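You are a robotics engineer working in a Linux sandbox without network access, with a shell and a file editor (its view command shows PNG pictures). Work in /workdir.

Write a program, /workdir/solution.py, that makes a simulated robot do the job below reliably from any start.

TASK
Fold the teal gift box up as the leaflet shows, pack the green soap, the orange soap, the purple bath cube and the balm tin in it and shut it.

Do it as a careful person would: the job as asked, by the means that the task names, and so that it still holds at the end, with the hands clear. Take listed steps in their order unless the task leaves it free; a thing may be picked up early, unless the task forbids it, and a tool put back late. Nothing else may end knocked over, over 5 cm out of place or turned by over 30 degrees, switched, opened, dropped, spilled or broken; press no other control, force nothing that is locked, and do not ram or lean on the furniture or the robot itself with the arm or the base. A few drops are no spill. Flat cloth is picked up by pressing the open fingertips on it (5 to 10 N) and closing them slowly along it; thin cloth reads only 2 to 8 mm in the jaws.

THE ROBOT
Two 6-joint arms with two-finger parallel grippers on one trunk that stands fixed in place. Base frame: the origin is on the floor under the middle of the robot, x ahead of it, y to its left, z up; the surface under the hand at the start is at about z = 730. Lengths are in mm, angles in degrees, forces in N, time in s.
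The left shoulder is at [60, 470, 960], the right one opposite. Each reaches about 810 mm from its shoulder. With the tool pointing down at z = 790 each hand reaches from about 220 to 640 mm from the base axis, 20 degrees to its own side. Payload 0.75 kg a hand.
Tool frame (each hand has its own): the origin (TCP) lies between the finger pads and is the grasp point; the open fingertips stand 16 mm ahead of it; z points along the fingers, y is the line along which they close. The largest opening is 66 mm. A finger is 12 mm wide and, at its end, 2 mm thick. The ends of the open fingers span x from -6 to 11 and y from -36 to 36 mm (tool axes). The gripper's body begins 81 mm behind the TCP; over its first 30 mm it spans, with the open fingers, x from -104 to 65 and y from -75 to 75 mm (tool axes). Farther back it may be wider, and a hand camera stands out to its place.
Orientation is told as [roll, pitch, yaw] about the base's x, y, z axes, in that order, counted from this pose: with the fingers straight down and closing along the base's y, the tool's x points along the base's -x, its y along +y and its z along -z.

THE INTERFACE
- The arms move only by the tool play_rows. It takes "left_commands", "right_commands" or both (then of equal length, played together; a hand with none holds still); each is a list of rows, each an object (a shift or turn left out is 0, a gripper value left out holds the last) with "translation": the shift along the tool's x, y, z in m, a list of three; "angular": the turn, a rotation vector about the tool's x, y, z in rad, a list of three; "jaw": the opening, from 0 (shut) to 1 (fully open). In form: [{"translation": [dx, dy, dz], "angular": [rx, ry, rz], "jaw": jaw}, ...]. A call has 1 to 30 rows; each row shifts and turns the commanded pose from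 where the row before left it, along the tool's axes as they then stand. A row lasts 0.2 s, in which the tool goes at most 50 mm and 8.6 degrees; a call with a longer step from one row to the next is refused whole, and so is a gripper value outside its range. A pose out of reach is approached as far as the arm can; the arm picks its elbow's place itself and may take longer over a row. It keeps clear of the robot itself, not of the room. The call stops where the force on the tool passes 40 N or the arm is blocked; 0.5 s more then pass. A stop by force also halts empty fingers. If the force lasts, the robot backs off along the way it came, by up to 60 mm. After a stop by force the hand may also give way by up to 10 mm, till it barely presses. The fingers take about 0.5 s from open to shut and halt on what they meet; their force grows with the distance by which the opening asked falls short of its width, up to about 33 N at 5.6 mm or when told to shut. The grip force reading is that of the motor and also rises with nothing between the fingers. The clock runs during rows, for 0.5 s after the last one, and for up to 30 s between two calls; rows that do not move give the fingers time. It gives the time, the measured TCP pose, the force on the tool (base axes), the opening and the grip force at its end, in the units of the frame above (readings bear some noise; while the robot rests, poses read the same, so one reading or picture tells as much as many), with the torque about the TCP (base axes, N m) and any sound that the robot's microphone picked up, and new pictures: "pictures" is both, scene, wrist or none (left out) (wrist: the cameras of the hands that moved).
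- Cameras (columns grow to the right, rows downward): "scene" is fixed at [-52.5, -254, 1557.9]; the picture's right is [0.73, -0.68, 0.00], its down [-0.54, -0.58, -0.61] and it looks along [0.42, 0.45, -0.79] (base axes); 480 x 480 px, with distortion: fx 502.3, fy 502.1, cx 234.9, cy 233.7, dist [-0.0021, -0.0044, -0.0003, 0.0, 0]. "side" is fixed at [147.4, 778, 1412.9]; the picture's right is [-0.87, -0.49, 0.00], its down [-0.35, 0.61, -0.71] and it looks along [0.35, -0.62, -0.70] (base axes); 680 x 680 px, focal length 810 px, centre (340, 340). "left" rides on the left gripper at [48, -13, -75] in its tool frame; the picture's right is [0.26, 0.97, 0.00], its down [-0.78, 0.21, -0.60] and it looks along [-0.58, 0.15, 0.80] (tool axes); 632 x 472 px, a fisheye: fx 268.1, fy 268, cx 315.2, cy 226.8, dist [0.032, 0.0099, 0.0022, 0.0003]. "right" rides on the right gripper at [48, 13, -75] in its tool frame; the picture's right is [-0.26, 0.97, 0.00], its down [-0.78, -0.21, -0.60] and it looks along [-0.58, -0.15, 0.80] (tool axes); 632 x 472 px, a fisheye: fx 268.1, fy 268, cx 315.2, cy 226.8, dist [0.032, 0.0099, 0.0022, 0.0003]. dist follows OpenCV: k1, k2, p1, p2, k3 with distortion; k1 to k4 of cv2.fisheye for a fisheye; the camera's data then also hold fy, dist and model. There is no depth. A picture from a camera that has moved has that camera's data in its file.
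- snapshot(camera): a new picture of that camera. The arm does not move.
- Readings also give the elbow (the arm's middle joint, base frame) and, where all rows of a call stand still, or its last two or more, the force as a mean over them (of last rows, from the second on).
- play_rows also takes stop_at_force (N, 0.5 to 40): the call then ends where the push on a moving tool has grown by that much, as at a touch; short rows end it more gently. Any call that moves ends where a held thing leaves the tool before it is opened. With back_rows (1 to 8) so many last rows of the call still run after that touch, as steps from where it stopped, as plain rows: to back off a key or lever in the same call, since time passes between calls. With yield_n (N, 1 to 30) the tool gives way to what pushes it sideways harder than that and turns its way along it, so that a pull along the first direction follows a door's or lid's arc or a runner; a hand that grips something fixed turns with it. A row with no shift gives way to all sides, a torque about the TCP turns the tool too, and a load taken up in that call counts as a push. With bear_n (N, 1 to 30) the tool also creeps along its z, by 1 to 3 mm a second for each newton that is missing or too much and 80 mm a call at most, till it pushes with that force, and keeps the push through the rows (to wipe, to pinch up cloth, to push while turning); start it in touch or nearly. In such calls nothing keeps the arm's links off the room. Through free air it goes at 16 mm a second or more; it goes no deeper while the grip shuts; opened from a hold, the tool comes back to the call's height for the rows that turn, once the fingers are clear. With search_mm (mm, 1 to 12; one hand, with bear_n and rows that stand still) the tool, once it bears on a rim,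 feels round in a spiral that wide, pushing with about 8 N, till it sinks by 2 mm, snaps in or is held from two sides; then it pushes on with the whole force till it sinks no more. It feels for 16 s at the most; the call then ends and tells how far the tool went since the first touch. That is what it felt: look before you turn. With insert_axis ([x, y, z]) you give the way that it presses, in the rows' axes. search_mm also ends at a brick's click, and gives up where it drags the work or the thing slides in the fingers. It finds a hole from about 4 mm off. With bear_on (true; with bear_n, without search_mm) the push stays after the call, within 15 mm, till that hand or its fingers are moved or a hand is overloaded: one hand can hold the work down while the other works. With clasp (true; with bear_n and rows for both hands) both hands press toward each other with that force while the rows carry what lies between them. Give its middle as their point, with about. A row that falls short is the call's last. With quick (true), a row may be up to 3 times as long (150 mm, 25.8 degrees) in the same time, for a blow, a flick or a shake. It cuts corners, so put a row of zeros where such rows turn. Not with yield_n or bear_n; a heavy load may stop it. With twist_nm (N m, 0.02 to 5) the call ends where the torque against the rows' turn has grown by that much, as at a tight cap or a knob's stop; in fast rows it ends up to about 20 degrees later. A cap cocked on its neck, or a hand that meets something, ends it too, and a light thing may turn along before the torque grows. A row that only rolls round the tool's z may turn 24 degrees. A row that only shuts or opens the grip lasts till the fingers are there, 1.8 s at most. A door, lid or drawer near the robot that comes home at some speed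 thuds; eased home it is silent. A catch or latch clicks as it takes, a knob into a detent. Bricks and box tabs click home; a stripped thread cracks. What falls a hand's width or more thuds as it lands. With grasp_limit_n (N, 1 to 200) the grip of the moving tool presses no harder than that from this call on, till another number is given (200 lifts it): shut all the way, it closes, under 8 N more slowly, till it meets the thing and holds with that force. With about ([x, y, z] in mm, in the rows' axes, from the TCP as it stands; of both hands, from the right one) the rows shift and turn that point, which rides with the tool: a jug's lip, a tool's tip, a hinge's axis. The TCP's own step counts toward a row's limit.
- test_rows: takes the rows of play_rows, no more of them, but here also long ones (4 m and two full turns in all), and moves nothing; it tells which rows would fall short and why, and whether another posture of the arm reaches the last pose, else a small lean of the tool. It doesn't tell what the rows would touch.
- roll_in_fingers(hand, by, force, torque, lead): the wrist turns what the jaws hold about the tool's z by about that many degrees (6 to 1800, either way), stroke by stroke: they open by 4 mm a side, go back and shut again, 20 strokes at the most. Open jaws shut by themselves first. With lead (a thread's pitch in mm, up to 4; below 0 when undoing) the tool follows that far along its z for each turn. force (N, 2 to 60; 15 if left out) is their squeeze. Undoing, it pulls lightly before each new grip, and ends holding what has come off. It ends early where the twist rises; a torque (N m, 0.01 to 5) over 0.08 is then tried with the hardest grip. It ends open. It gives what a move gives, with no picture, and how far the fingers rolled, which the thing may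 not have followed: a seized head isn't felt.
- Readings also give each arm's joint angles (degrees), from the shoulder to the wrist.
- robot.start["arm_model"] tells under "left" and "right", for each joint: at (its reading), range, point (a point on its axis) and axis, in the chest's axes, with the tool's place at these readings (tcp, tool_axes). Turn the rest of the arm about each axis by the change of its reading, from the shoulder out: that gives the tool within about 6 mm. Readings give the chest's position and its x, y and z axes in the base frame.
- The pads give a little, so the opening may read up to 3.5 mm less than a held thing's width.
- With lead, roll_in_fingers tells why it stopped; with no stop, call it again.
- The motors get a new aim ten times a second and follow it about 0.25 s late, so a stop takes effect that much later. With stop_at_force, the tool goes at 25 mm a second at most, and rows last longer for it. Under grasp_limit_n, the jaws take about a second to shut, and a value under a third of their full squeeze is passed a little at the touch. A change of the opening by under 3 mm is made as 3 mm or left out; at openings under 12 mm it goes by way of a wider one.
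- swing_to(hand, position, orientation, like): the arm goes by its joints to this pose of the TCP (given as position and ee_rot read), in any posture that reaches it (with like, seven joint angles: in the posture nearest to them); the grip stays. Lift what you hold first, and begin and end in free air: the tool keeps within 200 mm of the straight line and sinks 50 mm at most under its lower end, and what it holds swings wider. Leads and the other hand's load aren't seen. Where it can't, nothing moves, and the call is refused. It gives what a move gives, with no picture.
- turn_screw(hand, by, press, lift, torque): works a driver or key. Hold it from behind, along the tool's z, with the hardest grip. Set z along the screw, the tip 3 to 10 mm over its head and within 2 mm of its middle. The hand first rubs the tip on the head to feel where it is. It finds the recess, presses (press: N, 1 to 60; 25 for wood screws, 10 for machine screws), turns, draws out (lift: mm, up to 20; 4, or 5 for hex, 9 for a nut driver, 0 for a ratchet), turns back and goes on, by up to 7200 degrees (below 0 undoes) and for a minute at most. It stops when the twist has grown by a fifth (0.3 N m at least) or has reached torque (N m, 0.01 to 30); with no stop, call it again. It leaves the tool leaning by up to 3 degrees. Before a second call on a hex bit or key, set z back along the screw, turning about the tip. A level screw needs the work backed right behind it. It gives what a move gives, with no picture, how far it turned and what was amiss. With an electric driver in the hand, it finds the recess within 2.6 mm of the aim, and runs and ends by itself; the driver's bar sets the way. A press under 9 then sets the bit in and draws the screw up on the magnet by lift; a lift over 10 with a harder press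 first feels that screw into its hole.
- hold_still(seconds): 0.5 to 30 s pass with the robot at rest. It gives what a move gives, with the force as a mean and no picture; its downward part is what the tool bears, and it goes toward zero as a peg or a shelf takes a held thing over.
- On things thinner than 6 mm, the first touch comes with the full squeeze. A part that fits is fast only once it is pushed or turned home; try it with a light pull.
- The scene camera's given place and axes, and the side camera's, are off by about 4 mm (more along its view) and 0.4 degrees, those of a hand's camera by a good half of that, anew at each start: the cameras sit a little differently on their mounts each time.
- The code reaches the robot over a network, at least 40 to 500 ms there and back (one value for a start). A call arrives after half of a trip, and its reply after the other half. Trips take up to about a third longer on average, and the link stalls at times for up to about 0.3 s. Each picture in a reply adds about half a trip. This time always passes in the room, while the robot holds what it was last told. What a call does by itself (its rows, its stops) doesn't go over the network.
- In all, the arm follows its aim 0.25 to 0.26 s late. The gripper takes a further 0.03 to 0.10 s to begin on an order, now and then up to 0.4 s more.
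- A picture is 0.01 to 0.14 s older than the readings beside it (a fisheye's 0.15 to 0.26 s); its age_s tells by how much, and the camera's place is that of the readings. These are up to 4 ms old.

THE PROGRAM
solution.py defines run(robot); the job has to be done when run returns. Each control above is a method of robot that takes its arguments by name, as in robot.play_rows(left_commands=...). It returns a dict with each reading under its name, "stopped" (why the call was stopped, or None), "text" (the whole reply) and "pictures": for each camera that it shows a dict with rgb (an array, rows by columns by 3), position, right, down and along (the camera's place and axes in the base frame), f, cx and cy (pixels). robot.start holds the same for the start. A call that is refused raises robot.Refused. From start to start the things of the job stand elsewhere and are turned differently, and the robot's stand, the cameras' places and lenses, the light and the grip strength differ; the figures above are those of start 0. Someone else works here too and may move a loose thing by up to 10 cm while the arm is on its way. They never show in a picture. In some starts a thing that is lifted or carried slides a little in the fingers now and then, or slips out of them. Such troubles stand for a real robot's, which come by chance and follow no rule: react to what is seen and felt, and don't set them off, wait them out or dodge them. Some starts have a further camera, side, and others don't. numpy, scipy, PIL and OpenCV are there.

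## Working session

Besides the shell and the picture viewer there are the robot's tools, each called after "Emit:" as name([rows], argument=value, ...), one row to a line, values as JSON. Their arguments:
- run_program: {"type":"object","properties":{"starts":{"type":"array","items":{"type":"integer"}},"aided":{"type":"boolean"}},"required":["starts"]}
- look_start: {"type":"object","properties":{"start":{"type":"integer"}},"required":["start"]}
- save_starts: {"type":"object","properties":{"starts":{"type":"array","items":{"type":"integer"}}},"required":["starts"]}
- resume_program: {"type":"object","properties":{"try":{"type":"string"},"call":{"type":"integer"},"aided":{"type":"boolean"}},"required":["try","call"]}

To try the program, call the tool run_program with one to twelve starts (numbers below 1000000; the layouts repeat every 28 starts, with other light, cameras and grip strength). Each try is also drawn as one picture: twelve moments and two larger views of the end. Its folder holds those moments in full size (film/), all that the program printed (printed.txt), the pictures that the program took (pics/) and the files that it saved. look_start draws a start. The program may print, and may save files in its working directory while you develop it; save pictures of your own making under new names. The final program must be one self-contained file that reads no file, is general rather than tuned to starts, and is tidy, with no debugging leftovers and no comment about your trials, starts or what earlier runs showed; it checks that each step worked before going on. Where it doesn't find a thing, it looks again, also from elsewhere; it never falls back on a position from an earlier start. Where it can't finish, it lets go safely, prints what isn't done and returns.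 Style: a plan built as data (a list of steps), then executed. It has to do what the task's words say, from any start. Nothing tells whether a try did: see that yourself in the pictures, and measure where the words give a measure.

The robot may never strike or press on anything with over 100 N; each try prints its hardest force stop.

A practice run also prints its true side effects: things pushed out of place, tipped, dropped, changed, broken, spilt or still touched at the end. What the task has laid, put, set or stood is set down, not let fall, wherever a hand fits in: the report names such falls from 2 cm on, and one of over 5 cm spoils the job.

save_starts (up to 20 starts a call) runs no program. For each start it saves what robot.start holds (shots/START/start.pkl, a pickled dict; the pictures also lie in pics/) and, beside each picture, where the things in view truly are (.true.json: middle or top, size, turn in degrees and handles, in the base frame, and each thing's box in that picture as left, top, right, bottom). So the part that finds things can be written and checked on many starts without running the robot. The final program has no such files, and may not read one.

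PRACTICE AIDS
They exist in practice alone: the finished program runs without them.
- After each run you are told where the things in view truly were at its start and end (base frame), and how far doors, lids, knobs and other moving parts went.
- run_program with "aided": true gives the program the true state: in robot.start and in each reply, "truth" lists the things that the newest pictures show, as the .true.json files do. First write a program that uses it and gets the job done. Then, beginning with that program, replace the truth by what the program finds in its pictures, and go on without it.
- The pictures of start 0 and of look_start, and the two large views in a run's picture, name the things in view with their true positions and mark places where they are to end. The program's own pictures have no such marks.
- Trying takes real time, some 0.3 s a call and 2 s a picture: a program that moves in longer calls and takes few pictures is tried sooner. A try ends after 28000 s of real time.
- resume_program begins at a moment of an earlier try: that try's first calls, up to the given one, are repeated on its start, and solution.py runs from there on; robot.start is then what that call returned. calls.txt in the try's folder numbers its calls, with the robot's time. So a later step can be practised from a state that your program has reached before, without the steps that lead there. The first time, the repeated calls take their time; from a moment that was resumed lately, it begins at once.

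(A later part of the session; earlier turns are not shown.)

Emit:
run_program(starts=[19,0], aided=true)

```text
start 19: the program crashed; ended at 0 s after 0 calls; force stops 0; side effects: none; picture: runs/041_start19/film.png
truly, at the start (base frame, mm): teal gift box middle [380.0, 225.0, 731.0], turned -8.0 degrees; green soap middle [463.0, -88.0, 747.0], turned -146.0 degrees; teal gift box inside top [380.0, 226.0, 732.0], turned -8.0 degrees; orange soap middle [346.0, -58.0, 747.0], turned -153.0 degrees; purple bath cube middle [388.0, -131.0, 747.0], turned -144.0 degrees; balm tin middle [421.0, -15.0, 747.0], turned -150.0 degrees; teal gift box front wall middle [368.0, 139.0, 731.0], turned to -0.0 degrees (shut 90.0, open 0.0); teal gift box wall top middle [364.0, 110.0, 731.0], turned to -0.0 degrees (shut 90.0, open 0.0); teal gift box inner wall middle [360.0, 81.0, 731.0], turned to 0.0 degrees (shut 90.0, open 0.0); teal gift box right front ear middle [485.0, 123.0, 731.0], turned to -0.0 degrees (shut 90.0, open 0.0); teal gift box right side middle [497.0, 209.0, 731.0], turned to -0.0 degrees (shut 90.0, open 0.0); teal gift box left front ear middle [251.0, 155.0, 731.0], turned to -0.0 degrees (shut 90.0, open 0.0); teal gift box left side middle [263.0, 241.0, 731.0], turned to -0.0 degrees (shut 90.0, open 0.0); teal gift box back wall middle [392.0, 311.0, 731.0], turned to -0.0 degrees (shut 90.0, open 0.0); bamboo soap board middle [404.0, -73.0, 734.0], turned -150.0 degrees; teal gift box right back ear middle [508.0, 294.0, 731.0], turned to 0.0 degrees (shut 90.0, open 0.0)
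truly, at the end (base frame, mm): teal gift box middle [380.0, 225.0, 731.0], turned -8.0 degrees; green soap middle [463.0, -88.0, 747.0], turned -146.0 degrees; teal gift box inside top [380.0, 226.0, 732.0], turned -8.0 degrees; orange soap middle [346.0, -58.0, 747.0], turned -153.0 degrees; purple bath cube middle [388.0, -131.0, 747.0], turned -144.0 degrees; balm tin middle [421.0, -15.0, 747.0], turned -150.0 degrees; teal gift box front wall middle [368.0, 139.0, 731.0], turned to -0.0 degrees (shut 90.0, open 0.0); teal gift box wall top middle [364.0, 110.0, 731.0], turned to -0.0 degrees (shut 90.0, open 0.0); teal gift box inner wall middle [360.0, 81.0, 731.0], turned to 0.0 degrees (shut 90.0, open 0.0); teal gift box right front ear middle [485.0, 123.0, 731.0], turned to -0.0 degrees (shut 90.0, open 0.0); teal gift box right side middle [497.0, 209.0, 731.0], turned to -0.0 degrees (shut 90.0, open 0.0); teal gift box left front ear middle [251.0, 155.0, 731.0], turned to -0.0 degrees (shut 90.0, open 0.0); teal gift box left side middle [263.0, 241.0, 731.0], turned to -0.0 degrees (shut 90.0, open 0.0); teal gift box back wall middle [392.0, 311.0, 731.0], turned to -0.0 degrees (shut 90.0, open 0.0); bamboo soap board middle [404.0, -73.0, 734.0], turned -150.0 degrees; teal gift box right back ear middle [508.0, 294.0, 731.0], turned to 0.0 degrees (shut 90.0, open 0.0)
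truly, parts that move: teal gift box front wall turns from 90 (shut) to 0 (open) degrees: -0 at the start, -0 to -0 on the way, -0 at the end; teal gift box wall top turns from 90 (shut) to 0 (open) degrees: -0 at the start, -0 to -0 on the way, -0 at the end; teal gift box inner wall turns from 90 (shut) to 0 (open) degrees: 0 at the start, 0 to 0 on the way, 0 at the end; teal gift box right front ear turns from 90 (shut) to 0 (open) degrees: -0 at the start, -0 to -0 on the way, -0 at the end; teal gift box right side turns from 90 (shut) to 0 (open) degrees: -0 at the start, -0 to -0 on the way, -0 at the end; teal gift box left front ear turns from 90 (shut) to 0 (open) degrees: -0 at the start, -0 to -0 on the way, -0 at the end; teal gift box left side turns from 90 (shut) to 0 (open) degrees: -0 at the start, -0 to -0 on the way, -0 at the end; teal gift box back wall turns from 90 (shut) to 0 (open) degrees: -0 at the start, -0 to -0 on the way, -0 at the end
IL])
         ~~~~~~~^^^^^^^^^^^^^^^^^^^^^^^^^^^^^^^^^^^^^^^^^^^^^^^^^^^^^^^^^^^^^^^^^^^^^^^^^^^^^^^^^^^^^^^^^^^^^^^^^^^^^^^^^^^^^^^^
  File "solution.py", line 1846, in execute
    finished = carry_out(rig, *step)
  File "solution.py", line 1831, in carry_out
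    stroke(rig, *arguments)
    ~~~~~~^^^^^^^^^^^^^^^^^
  File "solution.py", line 1947, in wrapped
    rig.step = number; rig.save(); rig.dump(); rig.note('##', name, '|', rig.believed())
                       ~~~~~~~~^^
  File "solution.py", line 1937, in save
    pickle.dump({k: v for k, v in s.__dict__.items() if k not in ('robot', 'seen', 'trace', 'shot')}, open(f'state_{s.calls}.pkl', 'wb'))
    ~~~~~~~~~~~^^^^^^^^^^^^^^^^^^^^^^^^^^^^^^^^^^^^^^^^^^^^^^^^^^^^^^^^^^^^^^^^^^^^^^^^^^^^^^^^^^^^^^^^^^^^^^^^^^^^^^^^^^^^^^^^^^^^^^^^^^
_pickle.PicklingError: Can't pickle <class '<run_path>.Arm'>: import of module '<run_path>' failed

Traceback (most recent call last):
  File "solution.py", line 1955, in run
    finally: g.note('## end', g.believed()); g.step = UNTIL or g.step; g.save(); g.dump()
                                                                       ~~~~~~^^
  File "solution.py", line 1937, in save
    pickle.dump({k: v for k, v in s.__dict__.items() if k not in ('robot', 'seen', 'trace', 'shot')}, open(f'state_{s.calls}.pkl', 'wb'))
    ~~~~~~~~~~~^^^^^^^^^^^^^^^^^^^^^^^^^^^^^^^^^^^^^^^^^^^^^^^^^^^^^^^^^^^^^^^^^^^^^^^^^^^^^^^^^^^^^^^^^^^^^^^^^^^^^^^^^^^^^^^^^^^^^^^^^^
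_pickle.PicklingError: Can't pickle <class '<run_path>.Arm'>: import of module '<run_path>' failed

start 0: the program crashed; ended at 0 s after 0 calls; force stops 0; side effects: none; picture: runs/041_start0/film.png
truly, at the start (base frame, mm): teal gift box middle [323.0, 251.0, 731.0], turned -116.0 degrees; green soap middle [340.0, -167.0, 747.0], turned 139.0 degrees; teal gift box inside top [324.0, 251.0, 732.0], turned -116.0 degrees; orange soap middle [339.0, -47.0, 747.0], turned 132.0 degrees; purple bath cube middle [279.0, -106.0, 747.0], turned 141.0 degrees; balm tin middle [399.0, -108.0, 747.0], turned 135.0 degrees; teal gift box back wall middle [401.0, 213.0, 731.0], turned to -0.0 degrees (shut 90.0, open 0.0); teal gift box right back ear middle [348.0, 108.0, 731.0], turned to 0.0 degrees (shut 90.0, open 0.0); teal gift box lid middle [475.0, 176.0, 731.0], turned to -0.0 degrees (shut 90.0, open 0.0); teal gift box right side middle [271.0, 146.0, 731.0], turned to -0.0 degrees (shut 90.0, open 0.0); teal gift box right lid wing middle [430.0, 78.0, 731.0], turned to 0.0 degrees (shut 90.0, open 0.0); bamboo soap board middle [339.0, -107.0, 734.0], turned 135.0 degrees; teal gift box left back ear middle [453.0, 318.0, 731.0], turned to 0.0 degrees (shut 90.0, open 0.0); teal gift box front wall middle [246.0, 290.0, 731.0], turned to -0.0 degrees (shut 90.0, open 0.0); teal gift box lid flap middle [546.0, 141.0, 731.0], turned to -0.0 degrees (shut 90.0, open 0.0); teal gift box left lid wing middle [526.0, 271.0, 731.0], turned to 0.0 degrees (shut 90.0, open 0.0)
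truly, at the end (base frame, mm): teal gift box middle [323.0, 251.0, 731.0], turned -116.0 degrees; green soap middle [340.0, -167.0, 747.0], turned 139.0 degrees; teal gift box inside top [324.0, 251.0, 732.0], turned -116.0 degrees; orange soap middle [339.0, -47.0, 747.0], turned 132.0 degrees; purple bath cube middle [279.0, -106.0, 747.0], turned 141.0 degrees; balm tin middle [399.0, -108.0, 747.0], turned 135.0 degrees; teal gift box back wall middle [401.0, 213.0, 731.0], turned to -0.0 degrees (shut 90.0, open 0.0); teal gift box right back ear middle [348.0, 108.0, 731.0], turned to 0.0 degrees (shut 90.0, open 0.0); teal gift box lid middle [475.0, 176.0, 731.0], turned to -0.0 degrees (shut 90.0, open 0.0); teal gift box right side middle [271.0, 146.0, 731.0], turned to -0.0 degrees (shut 90.0, open 0.0); teal gift box right lid wing middle [430.0, 78.0, 731.0], turned to 0.0 degrees (shut 90.0, open 0.0); bamboo soap board middle [339.0, -107.0, 734.0], turned 135.0 degrees; teal gift box left back ear middle [453.0, 318.0, 731.0], turned to 0.0 degrees (shut 90.0, open 0.0); teal gift box front wall middle [246.0, 290.0, 731.0], turned to -0.0 degrees (shut 90.0, open 0.0); teal gift box lid flap middle [546.0, 141.0, 731.0], turned to -0.0 degrees (shut 90.0, open 0.0); teal gift box left lid wing middle [526.0, 271.0, 731.0], turned to 0.0 degrees (shut 90.0, open 0.0)
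truly, parts that move: teal gift box back wall turns from 90 (shut) to 0 (open) degrees: -0 at the start, -0 to -0 on the way, -0 at the end; teal gift box right back ear turns from 90 (shut) to 0 (open) degrees: 0 at the start, 0 to 0 on the way, 0 at the end; teal gift box lid turns from 90 (shut) to 0 (open) degrees: -0 at the start, -0 to -0 on the way, -0 at the end; teal gift box right side turns from 90 (shut) to 0 (open) degrees: -0 at the start, -0 to -0 on the way, -0 at the end; teal gift box right lid wing turns from 90 (shut) to 0 (open) degrees: 0 at the start, 0 to 0 on the way, 0 at the end; teal gift box left back ear turns from 90 (shut) to 0 (open) degrees: 0 at the start, 0 to 0 on the way, 0 at the end; teal gift box front wall turns from 90 (shut) to 0 (open) degrees: -0 at the start, -0 to -0 on the way, -0 at the end; teal gift box lid flap turns from 90 (shut) to 0 (open) degrees: -0 at the start, -0 to -0 on the way, -0 at the end
IL])
         ~~~~~~~^^^^^^^^^^^^^^^^^^^^^^^^^^^^^^^^^^^^^^^^^^^^^^^^^^^^^^^^^^^^^^^^^^^^^^^^^^^^^^^^^^^^^^^^^^^^^^^^^^^^^^^^^^^^^^^^
  File "solution.py", line 1846, in execute
    finished = carry_out(rig, *step)
  File "solution.py", line 1831, in carry_out
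    stroke(rig, *arguments)
    ~~~~~~^^^^^^^^^^^^^^^^^
  File "solution.py", line 1947, in wrapped
    rig.step = number; rig.save(); rig.dump(); rig.note('##', name, '|', rig.believed())
                       ~~~~~~~~^^
  File "solution.py", line 1937, in save
    pickle.dump({k: v for k, v in s.__dict__.items() if k not in ('robot', 'seen', 'trace', 'shot')}, open(f'state_{s.calls}.pkl', 'wb'))
    ~~~~~~~~~~~^^^^^^^^^^^^^^^^^^^^^^^^^^^^^^^^^^^^^^^^^^^^^^^^^^^^^^^^^^^^^^^^^^^^^^^^^^^^^^^^^^^^^^^^^^^^^^^^^^^^^^^^^^^^^^^^^^^^^^^^^^
_pickle.PicklingError: Can't pickle <class '<run_path>.Arm'>: import of module '<run_path>' failed

Traceback (most recent call last):
  File "solution.py", line 1955, in run
    finally: g.note('## end', g.believed()); g.step = UNTIL or g.step; g.save(); g.dump()
                                                                       ~~~~~~^^
  File "solution.py", line 1937, in save
    pickle.dump({k: v for k, v in s.__dict__.items() if k not in ('robot', 'seen', 'trace', 'shot')}, open(f'state_{s.calls}.pkl', 'wb'))
    ~~~~~~~~~~~^^^^^^^^^^^^^^^^^^^^^^^^^^^^^^^^^^^^^^^^^^^^^^^^^^^^^^^^^^^^^^^^^^^^^^^^^^^^^^^^^^^^^^^^^^^^^^^^^^^^^^^^^^^^^^^^^^^^^^^^^^
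_pickle.PicklingError: Can't pickle <class '<run_path>.Arm'>: import of module '<run_path>' failed
```

```bash
cd /workdir; ls; ls src dev; wc -l src/*.py dev/tail.py dev/build.py; cat dev/tail.py; cat dev/build.py
```

```text
dev
geo.py
pics
runs
shots
solution.py
src
start0
summ.py
dev:
__pycache__
all.sh
base.py
build.py
calib.py
cam.py
draw.py
ed.py
kin.py
lib.py
mock.py
model.py
old
pr.sh
rig.py
sheet.py
src_old
tail.py
tops.py
why.py
zones.py

src:
a_geometry.py
b_blank.py
c_picture.py
d_world.py
e_motion.py
f_survey.py
g_handling.py
h_folding.py
i_packing.py
z_plan.py
  158 src/a_geometry.py
  100 src/b_blank.py
  105 src/c_picture.py
  216 src/d_world.py
  285 src/e_motion.py
   74 src/f_survey.py
  237 src/g_handling.py
  444 src/h_folding.py
  155 src/i_packing.py
   66 src/z_plan.py
   94 dev/tail.py
   16 dev/build.py
 1950 total


# ---- development harness ----
import pickle, sys, os, traceback
np.set_printoptions(precision=1, suppress=True, linewidth=250)
SHORT = {n: ''.join(w[0] for w in n.split()) for n in NAMES}; SHORT.update({'lid': 'lid', 'lid flap': 'flap'})
PLUMBING = {'call', 'play', 'follow', 'move', 'stay', 'picture', 'view', 'look', 'note', 'where', '<lambda>', '<listcomp>', 'carry_out', 'execute', 'run', '<module>', 'wrapped', 'dev_carry_out'}


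def where():
    f, out = sys._getframe(), []
    while f and f.f_code.co_name != 'run':
        if f.f_code.co_name not in PLUMBING: out.append((f.f_code.co_name, f.f_lineno))
        f = f.f_back
    return '>'.join(n for n, _ in out[::-1][-3:]) + (f':{out[0][1]}' if out else '')


def rel(g, T):
    M = inverse(g.world.box()) @ T
    return f"{M[:3,3].round(0).astype(int)}{Rotation.from_matrix(M[:3,:3]@DOWN[:3,:3].T).as_euler('xyz',degrees=True).round(0).astype(int)}"


class Dev(Rig):
    def __init__(s, robot, state=None):
        s.trace = open('trace.txt', 'w', buffering=1); s.seen = []; s.robot = robot
        if state:
            s.__dict__.update(pickle.load(open(state, 'rb'))); s.note('resumed', state); return
        s.calls = 0; s.true = {}; s.fresh = {}; s.time = 0; s.step = 0; s.offset = None
        Rig.__init__(s, robot); s.take(robot.start)

    def note(s, *a): print(s.calls, f't{s.time:.0f}', *a, file=s.trace)

    def take(s, l):
        s.fresh = {}
        for t in l.get('truth') or []:
            if t['name'] == 'teal gift box': s.fresh['box'] = (t['centre'], t['yaw'], t['tilt'])
            elif 'now' in t: s.fresh[t['name'][14:]] = t['now']
            elif 'centre' in t: s.fresh[t['name']] = (t['centre'], t['yaw'], t['tilt'])
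        s.true.update(s.fresh)

    def believed(s):
        w = s.world
        return ' '.join(f"{SHORT[n]}={w.angle(n):.0f}" + (f"/{s.fresh[n]:.0f}" if n in s.fresh and abs(s.fresh[n] - w.angle(n)) > 1.5 else '') + (f"~{w.spread(n):.0f}" if w.spread(n) > 2.5 else '')
                        for n in NAMES[1:] if abs(w.angle(n)) > 2 or abs(s.fresh.get(n, 0)) > 2) + " @%.0f %.0f %.0f" % (*w.x[:2], wrap(w.x[2]))

    def call(s, control, **k):
        l = Rig.call(s, control, **k); s.calls += 1; s.time = l.get('time', s.time) or s.time
        if l.get('pictures'): s.take(l); s.shot = list(l['pictures'].values())[0]
        odd = {k: v for k, v in l.items() if 'reach' in k or 'short' in k or 'sound' in k or 'heard' in k}
        for h, a in s.arms.items():
            if h + '_commands' in k:
                R = s.world.box()[:3, :3]
                s.note(h[0].upper(), where(), len(k[h + '_commands']), rel(s, s.tip(h)), f"e{((s.tip(h)-s.goal(h))[:3,3]@R).round(0).astype(int)} F{(a.force@R).round(0).astype(int)} w{a.width}",
                       *(['!!', str(l['stopped'])[:110], odd] if l.get('stopped') or odd else []))
        if control == 'hold_still' and FILM and 'side' in s.robot.start['pictures']: s.call('snapshot', camera='side'); s.note('   film', where(), s.believed())
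        return l

    def picture(s, hand):
        p = Rig.picture(s, hand); a = s.arms[hand]
        s.seen.append(dict(call=s.calls, hand=hand, q=a.q.copy(), mount=a.mount, data={k: v for k, v in s.shot.items() if k != 'rgb'}, x=s.world.x.copy(), cov=s.world.cov.copy(),
                           looks=dict(s.world.looks), true=dict(s.true), fresh=dict(s.fresh), width=a.width, where=where()))
        return p

    def look(s, hand):
        arm, w = s.arms[hand], s.world; picture = s.picture(hand); before = w.x[:3].copy()
        share = w.observe(hand, arm.q, arm.mount, picture); s.seen[-1].update(post=w.x.copy(), share=share); text = ''
        if 'box' in s.fresh:
            c, yaw, tilt = s.fresh['box']; d = w.x[:3] - (c[0], c[1], yaw); d[2] = wrap(d[2]); text = f' err{d}' + (f' TILT{tilt}' if tilt > 1 else '')
            wrong = [n for n in NAMES[1:] if n in s.fresh and abs(s.fresh[n] - w.angle(n)) > 6 + 2 * w.spread(n)]
            if share >= FOUND and (wrong or s.offset is not None and norm((d - s.offset) * (1, 1, 2)) > 7): text += ' MISS'
            if share >= FOUND: s.offset = d if s.offset is None else .7 * s.offset + .3 * d
        s.note('   look', hand[0], where(), f'{share:.2f}', 'LOST' if share < FOUND else '', s.believed(), f'moved{w.x[:3]-before}' + text)
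        return (picture, s.tip(hand) @ arm.mount) if share >= FOUND else None

    def save(s):
        pickle.dump({k: v for k, v in s.__dict__.items() if k not in ('robot', 'seen', 'trace', 'shot')}, open(f'state_{s.calls}.pkl', 'wb'))

    def dump(s): pickle.dump((s.world.chains, s.seen), open('seen.pkl', 'wb'))


def run(robot):
    g = Dev(robot, STATE); plan = build_plan()

    def wrap_stroke(number, name, stroke):
        def wrapped(rig, *a):
            rig.step = number; rig.save(); rig.dump(); rig.note('##', name, '|', rig.believed())
            if rig.time > LIMIT: raise SystemExit
            try: stroke(rig, *a)
            except (Failed, robot.Refused) as e: rig.note('FAILED', repr(e), [f.name + ':' + str(f.lineno) for f in traceback.extract_tb(e.__traceback__)][1:]); raise
        return wrapped
    try: execute(g, [(name, wrap_stroke(i, name, stroke), *rest) for i, (name, stroke, *rest) in enumerate(plan)][g.step:UNTIL])
    except SystemExit: print('time limit')
    except Exception: print(traceback.format_exc()[-900:])
    finally: g.note('## end', g.believed()); g.step = UNTIL or g.step; g.save(); g.dump()
"""build.py [final] [state=RUN:CALL] [until=N] [limit=S] [film=0]"""
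import sys, glob
def source(): return '\n\n'.join(open(f).read() for f in sorted(glob.glob('/workdir/src/[a-z]_*.py')))
def build(args):
    o = dict(a.split('=') for a in args if '=' in a); text = source()
    if 'final' not in args:
        state = None
        if 'state' in o:
            run, call = o['state'].split(':'); state = glob.glob(f'/workdir/runs/{run}*/state_{call}.pkl')[0]
        text += f"\n\nSTATE, UNTIL, LIMIT, FILM = {state!r}, {o.get('until')}, {o.get('limit', 2600)}, {o.get('film', 1)}\n" + open('/workdir/dev/tail.py').read().replace('pickle.load(', 'Loader(').replace("'rb')));", "'rb')).load());") + '''

class Loader(pickle.Unpickler):
    def find_class(s, module, name): return globals()[name] if name in ('Arm', 'Chain', 'World') else super().find_class(module, name)
'''
    return text
if __name__ == '__main__': open('/workdir/solution.py', 'w').write(build(sys.argv[1:]))
```

```bash
cd /workdir; cat src/a_geometry.py src/b_blank.py src/c_picture.py
```

```text
import re
import time
from itertools import product

import cv2
import numpy as np
from scipy.spatial.transform import Rotation

X, Y, Z = np.eye(3)
TABLE = 730.0
HANDS = LEFT, RIGHT = "left", "right"


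def vec(*values):
    return np.array(values, float)


def norm(v):
    return np.linalg.norm(v, axis=-1)


def sin(degrees):
    return np.sin(np.radians(degrees))


def cos(degrees):
    return np.cos(np.radians(degrees))


def polar(radius, degrees):
    """A point in the plane across the x axis, at an angle from y toward z."""
    return radius * vec(0, cos(degrees), sin(degrees))


def shift(x=0.0, y=0.0, z=0.0):
    pose = np.eye(4)
    pose[:3, 3] = x, y, z
    return pose


def turn(axis, degrees=None, about=None):
    """Rotation about an axis through a point; with no angle, the axis is a rotation vector in degrees."""
    size = float(np.linalg.norm(axis))
    pose = np.eye(4)
    if size < 1e-12:
        return pose
    x, y, z = np.asarray(axis, float) / size
    angle = np.radians(size if degrees is None else degrees)
    cross = np.array([[0, -z, y], [z, 0, -x], [-y, x, 0]])
    pose[:3, :3] += np.sin(angle) * cross + (1 - np.cos(angle)) * cross @ cross
    if about is not None:
        pose[:3, 3] = about - pose[:3, :3] @ about
    return pose


def frame(axes, origin):
    """Pose from three nearly orthogonal axes and an origin."""
    u, _, v = np.linalg.svd(np.array(axes, float).T)
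    pose = shift(*origin)
    pose[:3, :3] = u @ v
    return pose


def inverse(pose):
    out = np.eye(4)
    out[:3, :3] = pose[:3, :3].T
    out[:3, 3] = -pose[:3, :3].T @ pose[:3, 3]
    return out


def apply(pose, points):
    return np.asarray(points, float) @ pose[:3, :3].T + pose[:3, 3]


def difference(a, b):
    """Shift (mm) and rotation vector (degrees) that take pose a to pose b."""
    return b[:3, 3] - a[:3, 3], Rotation.from_matrix(b[:3, :3] @ a[:3, :3].T).as_rotvec(degrees=True)


def displaced(pose, move, spin=(0, 0, 0)):
    return shift(*move) @ turn(spin, about=pose[:3, 3]) @ pose


def line(a, b, step=30.0, swing=6.0):
    """Evenly spaced poses after a, up to b."""
    move, spin = difference(a, b)
    count = int(np.ceil(max(norm(move) / step, norm(spin) / swing, 1e-6)))
    return [displaced(a, move * k / count, spin * k / count) for k in range(1, count + 1)]


def steps(first, last, size):
    """Evenly spaced values after first, up to last."""
    return np.linspace(first, last, int(np.ceil(max(abs(last - first) / size, 1e-6))) + 1)[1:]


def wrap(degrees):
    return (degrees + 180.0) % 360.0 - 180.0


DOWN = turn(Y, 180)
TIP = shift(3.5, 0, 16)
JOINTS = [0, 1, 3, 4, 5, 6]


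def tool(x, y, z, yaw=0.0, lean_x=0.0, lean_y=0.0):
    """Fingertips at a point, pointing down, turned by yaw and with the wrist leaning toward x and y."""
    return shift(x, y, z) @ turn((-lean_y, lean_x, 0)) @ turn(Z, yaw) @ DOWN


class Chain:
    """Kinematics of one arm, from joint angles in degrees to the frame between the fingertips."""

    def __init__(self, model, chest):
        self.at = vec(*model["at"])[JOINTS]
        self.points = np.array(model["point"])[JOINTS] + chest
        self.axes = np.array(model["axis"])[JOINTS]
        self.axes /= norm(self.axes)[:, None]
        self.limits = np.array(model["range"])[JOINTS]
        self.tip = frame(model["tool_axes"], model["tcp"] + chest) @ TIP
        self.shoulder = self.points[1]

    def forward(self, q):
        pose, points, axes = np.eye(4), [], []
        for point, axis, angle in zip(self.points, self.axes, q - self.at):
            points.append(apply(pose, point))
            axes.append(pose[:3, :3] @ axis)
            pose = pose @ turn(axis, angle, point)
        return pose @ self.tip, np.array(points), np.array(axes)

    def solve(self, goal, q=None):
        """Joint angles for a pose, near q or in the ordinary posture, and what is left of the distance."""
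        fresh = q is None
        q = self.seed(goal) if fresh else q.copy()
        for _ in range(25):
            pose, points, axes = self.forward(q)
            move, spin = difference(pose, goal)
            error = np.r_[move, 3.5 * spin]
            if norm(error) < 0.02:
                break
            slope = np.hstack([np.radians(np.cross(axes, pose[:3, 3] - points)), 3.5 * axes]).T
            change = np.linalg.solve(slope.T @ slope + 0.006 * np.eye(6), slope.T @ error)
            q += change * min(1.0, 25.0 / np.abs(change).max())
        if fresh:
            q[5] = wrap(q[5])
        return q, norm(error)

    def seed(self, goal):
        q = vec(self.at[0], 35, 85, 0, 60, 0)
        now = self.forward(q)[0][:3, 3] - self.shoulder
        wanted = apply(goal, (0, 0, -216)) - self.shoulder
        q[0] += self.axes[0, 2] * wrap(np.degrees(np.arctan2(wanted[1], wanted[0]) - np.arctan2(now[1], now[0])))
        pose, _, axes = self.forward(q)
        q[5] = np.degrees(np.arctan2(np.cross(pose[:3, 0], goal[:3, 0]) @ axes[5], pose[:3, 0] @ goal[:3, 0]))
        return q

    def margin(self, q):
        """Degrees left before the nearest joint limit or the wrist's straight posture."""
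        return min((q - self.limits[:, 0]).min(), (self.limits[:, 1] - q).min(), q[4] - 10, q[2] - 16)
CARD = 1.5


def mirrored(outline):
    return [(-x, y) for x, y in outline][::-1]


def symmetric(outline):
    return outline + mirrored(outline)


SIDE = [(91, -57.2), (145, -57.2), (145, 57.2), (91, 57.2)]
BACK_EAR = [(93.7, 57.2), (143.5, 57.2), (143.5, 96), (133.5, 116.3), (93.7, 116.3)]
FRONT_EAR = [(x, -y) for x, y in BACK_EAR][::-1]
WING = [(87.3, 119), (96, 120.5), (105, 126.3), (115, 137), (125, 152.3), (134.5, 170.5), (134.5, 202.5), (87.3, 220.5)]

# The blank laid flat, seen from its inside: x along the base, y toward the lid.
# Each panel has its parent, a point on its crease, the crease's axis and its outline.
PANELS = {
    "base": (None, (0, 0), (1, 0), symmetric([(91, -59.6), (91, 59.6)])),
    "right side": ("base", (91, 0), (0, -1), SIDE),
    "left side": ("base", (-91, 0), (0, 1), mirrored(SIDE)),
    "right front ear": ("right side", (118, -57.2), (-1, 0), FRONT_EAR),
    "left front ear": ("left side", (-118, -57.2), (-1, 0), mirrored(FRONT_EAR)),
    "right back ear": ("right side", (118, 57.2), (1, 0), BACK_EAR),
    "left back ear": ("left side", (-118, 57.2), (1, 0), mirrored(BACK_EAR)),
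    "front wall": ("base", (0, -59.6), (-1, 0), symmetric([(91.5, -113.5), (91.5, -59.6)])),
    "wall top": ("front wall", (0, -113.5), (-1, 0), symmetric([(89, -118.4), (89, -113.5)])),
    "inner wall": ("wall top", (0, -118.4), (-1, 0), symmetric([(86, -171.5), (88.7, -118.4)])),
    "back wall": ("base", (0, 59.6), (1, 0), symmetric([(91, 59.6), (91, 113.5)])),
    "lid": ("back wall", (0, 113.5), (1, 0), symmetric([(87.3, 113.5), (87.3, 225.2)])),
    "lid flap": ("lid", (0, 225.2), (1, 0), symmetric([(83, 225.2), (72, 272)])),
    "right lid wing": ("lid", (87.3, 186.5), (0, -1), WING),
    "left lid wing": ("lid", (-87.3, 186.5), (0, 1), mirrored(WING)),
}
NAMES = list(PANELS)
INDEX = {name: i for i, name in enumerate(NAMES)}
PARENT = [INDEX.get(PANELS[name][0]) for name in NAMES]
# A crease's frame has x along the crease, y toward the panel and z out of the parent's inside face.
CREASE = [frame([(*axis, 0), (-axis[1], axis[0], 0), Z], (*point, 0)) for _, point, axis, _ in PANELS.values()]

LENGTH = {name: apply(inverse(CREASE[INDEX[name]]), [(x, y, 0) for x, y in PANELS[name][3]])[:, 1].max() for name in NAMES}


def carried_by():
    """For each panel, which creases move it."""
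    table = np.eye(len(NAMES), dtype=bool)
    for i in range(1, len(NAMES)):
        table[i] |= table[PARENT[i]]
    return table[:, 1:]


def borders():
    """Per panel its bounding lines; and points along all outlines, with their outward normals and panels."""
    lines = np.zeros((len(NAMES), 8, 3))
    lines[:, :, 2] = -1e3
    points, normals, owners = [], [], []
    for i, name in enumerate(NAMES):
        outline = np.array(PANELS[name][3], float)
        for j, (a, b) in enumerate(zip(outline, np.roll(outline, -1, 0))):
            normal = vec(b[1] - a[1], a[0] - b[0]) / norm(b - a)
            lines[i, j] = *normal, -normal @ a
            count = max(1, int(norm(b - a) / 5))
            for k in range(count):
                x, y = a + (b - a) * (k + 0.5) / count
                if y < -171 and 30 < abs(x) < 71:
                    if not 37 < abs(x) < 64:
                        continue
                    y -= 2.3
                points.append((x, y, 0))
                normals.append((*normal, 0))
                owners.append(i)
    return lines, np.array(points), np.array(normals), np.array(owners)


CARRIED = carried_by()
BOUNDS, EDGE_POINTS, EDGE_NORMALS, EDGE_OWNERS = borders()


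def placed_panels(base, angles):
    """For each panel, the pose that takes flat coordinates to the room."""
    poses = [base]
    for i in range(1, len(NAMES)):
        poses.append(poses[PARENT[i]] @ turn(CREASE[i][:3, 0], angles[i - 1], CREASE[i][:3, 3]))
    return np.array(poses)


def cast(poses, origin, rays, chosen=slice(None)):
    """How far along each ray each panel is met; infinite where it is missed."""
    poses, bounds = poses[chosen], BOUNDS[chosen]
    start = np.einsum("pji,pj->pi", poses[:, :3, :3], origin - poses[:, :3, 3])
    way = rays @ poses[:, :3, :3]
    depth = -start[:, None, 2] / np.where(np.abs(way[..., 2]) < 1e-9, 1e-9, way[..., 2])
    hit = start[:, None, :2] + depth[..., None] * way[..., :2]
    outside = (hit @ bounds[:, :, :2].transpose(0, 2, 1) + bounds[:, None, :, 2]).max(2)
    return np.where((outside < 0) & (depth > 0), depth, np.inf)


def edge_points(poses):
    return np.einsum("nij,nj->ni", poses[EDGE_OWNERS, :3, :3], EDGE_POINTS) + poses[EDGE_OWNERS, :3, 3]
class Picture:
    """One picture with its lens; the camera's frame has x to the right, y down and z along the view."""

    def __init__(self, data):
        self.pose = frame([data["right"], data["down"], data["along"]], data["position"])
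        self.focus = vec(data["f"], data.get("fy", data["f"]))
        self.centre = vec(data["cx"], data["cy"])
        self.fisheye = data.get("model") == "fisheye"
        dist = np.zeros(5) if data.get("dist") is None else data["dist"]
        self.radial = dist[:4] if self.fisheye else [dist[0], dist[1], dist[4], 0.0]
        self.rgb = np.asarray(data["rgb"], np.float32)
        self.bright = self.rgb.max(2)
        self.cyan = self.rgb[..., 1:].min(2) - self.rgb[..., 0]
        smooth = cv2.GaussianBlur(self.rgb, (0, 0), 0.7)
        blue_green = smooth[..., 1:].min(2)
        teal = (blue_green - smooth[..., 0]) / (blue_green + 20)
        lit = (smooth.max(2) > 0.3 * np.percentile(self.bright, 90)) | (teal > 0.27)
        # 1 on the teal card, -1 on anything else, 0 where the robot or darkness hides the view.
        self.card = np.clip((teal - 0.1) / 0.08, -1, 1) * lit

    def hide_fingers(self, mount, width):
        for sign in (1, -1):
            corners = [(x, sign * (width / 2 + y), -h) for h in (-0.5, 25, 50, 70)
                       for x in (-5.5 - 0.36 * h, 5.5 + 0.22 * h) for y in (-0.7, 3.4 + 0.42 * h)]
            outline = cv2.convexHull(self.pixels(apply(inverse(mount), corners)).astype(np.int32))
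            cv2.fillConvexPoly(self.card, outline, 0.0)

    def stretch(self, radius):
        square = np.minimum(radius * radius, 3.0)
        a, b, c, d = self.radial
        return 1 + square * (a + square * (b + square * (c + square * d)))

    def pixels(self, points):
        off = norm(points[..., :2]) + 1e-9
        radius = np.arctan2(off, points[..., 2]) if self.fisheye else off / np.maximum(points[..., 2], 1.0)
        return points[..., :2] * (radius * self.stretch(radius) / off)[..., None] * self.focus + self.centre

    def rays(self, pixels):
        flat = (pixels - self.centre) / self.focus
        seen = norm(flat) + 1e-9
        radius = seen
        for _ in range(5):
            radius = seen / self.stretch(radius)
        angle = radius if self.fisheye else np.arctan(radius)
        return np.concatenate([flat * (np.sin(angle) / seen)[..., None], np.cos(angle)[..., None]], -1)

    def shows(self, points, border=4):
        pixels = self.pixels(points)
        size = vec(*self.bright.shape[::-1])
        return (pixels > border).all(-1) & (pixels < size - border).all(-1) & (points[..., 2] > 0.15 * norm(points))


def sample(image, pixels):
    grid = pixels.reshape(-1, pixels.shape[-2], 2).astype(np.float32)
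    found = cv2.remap(image, grid[..., 0], grid[..., 1], cv2.INTER_LINEAR, borderValue=0)
    return found.reshape(pixels.shape[:-1] + image.shape[2:])


def across(picture, points, along, outward):
    """Where edge points are seen, and the edges' outward normals in the picture."""
    pixels = picture.pixels(points)
    tangent = picture.pixels(points + 0.3 * along) - pixels
    normal = tangent[:, ::-1] * (1, -1) / (norm(tangent)[:, None] + 1e-9)
    side = ((picture.pixels(points + 0.3 * outward) - pixels) * normal).sum(1)
    return pixels, normal * np.where(side < 0, -1, 1)[:, None]


def step_place(profiles, index, half):
    """Offset, in samples, of the step in each profile from the given index."""
    part = profiles[np.arange(len(profiles))[:, None], index[:, None] + np.arange(-half, half + 1)]
    rise = part[:, :1] - part[:, -1:]
    share = (part - part[:, -1:]) / np.where(np.abs(rise) < 1, 1, rise)
    return np.clip(share, 0, 1).sum(1) - 0.5 - half


def fit_mount(picture, mount, width):
    """Corrects a hand camera's place from the outline of the dark fingers; gives it with the number of matches."""
    points, along, middles = [], [], []
    for sign in (1, -1):
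        for a, b, count in (((4.8, 0, 0), (-4.8, 0, 0), 4), ((-4.8, 0, 0), (-28.1, 6.3, -66), 10),
                            ((4.8, 2.66, 0), (10.25, 13.1, -26), 8)):
            a, b = ((vec(*end) + Y * width / 2) * (1, sign, 1) for end in (a, b))
            for share in np.linspace(0.2, 0.8, count) if count == 4 else np.linspace(0.06, 0.95, count):
                points.append(a + share * (b - a))
                along.append((b - a) / norm(b - a))
                middles.append((-0.5, sign * (width / 2 + 3), -16))
    axes, given = mount[:3, :3], mount[:3, 3]
    points, along, middles, place = np.array(points), np.array(along), np.array(middles), given
    for span in (16, 12, 6, 3):
        pixels, normal = across(picture, (points - place) @ axes, along @ axes, (points - middles) @ axes)
        offsets = np.arange(-span - 2, span + 2.01, 0.5)
        bright = sample(picture.bright, pixels[:, None] + offsets[:, None] * normal[:, None])
        i = np.arange(4, len(offsets) - 4)
        score = np.where((bright[:, i - 4] < 70) & (bright[:, i + 4] > 90), bright[:, i + 1] - bright[:, i - 1], 0)
        score = score * np.exp(-0.5 * (offsets[i] / span) ** 2)
        best, found = score.argmax(1) + 4, score.max(1) > 10
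        target = pixels + normal * (offsets[best] + 0.5 * step_place(bright, best, 4))[:, None]
        for _ in range(4):
            miss, *moved = (((picture.pixels((points - place - 0.01 * way) @ axes) - target) * normal).sum(1)
                            for way in (0 * X, X, Y, Z))
            slope = (np.array(moved) - miss).T / 0.01
            weight = found / ((span / 6) ** 2 + miss ** 2)
            place = place - np.linalg.solve(slope.T @ (slope * weight[:, None]) + np.eye(3) / 6,
                                            slope.T @ (weight * miss) + (place - given) / 6)
    return frame(axes.T, place), int((found & (np.abs(miss) < 0.6)).sum())
```

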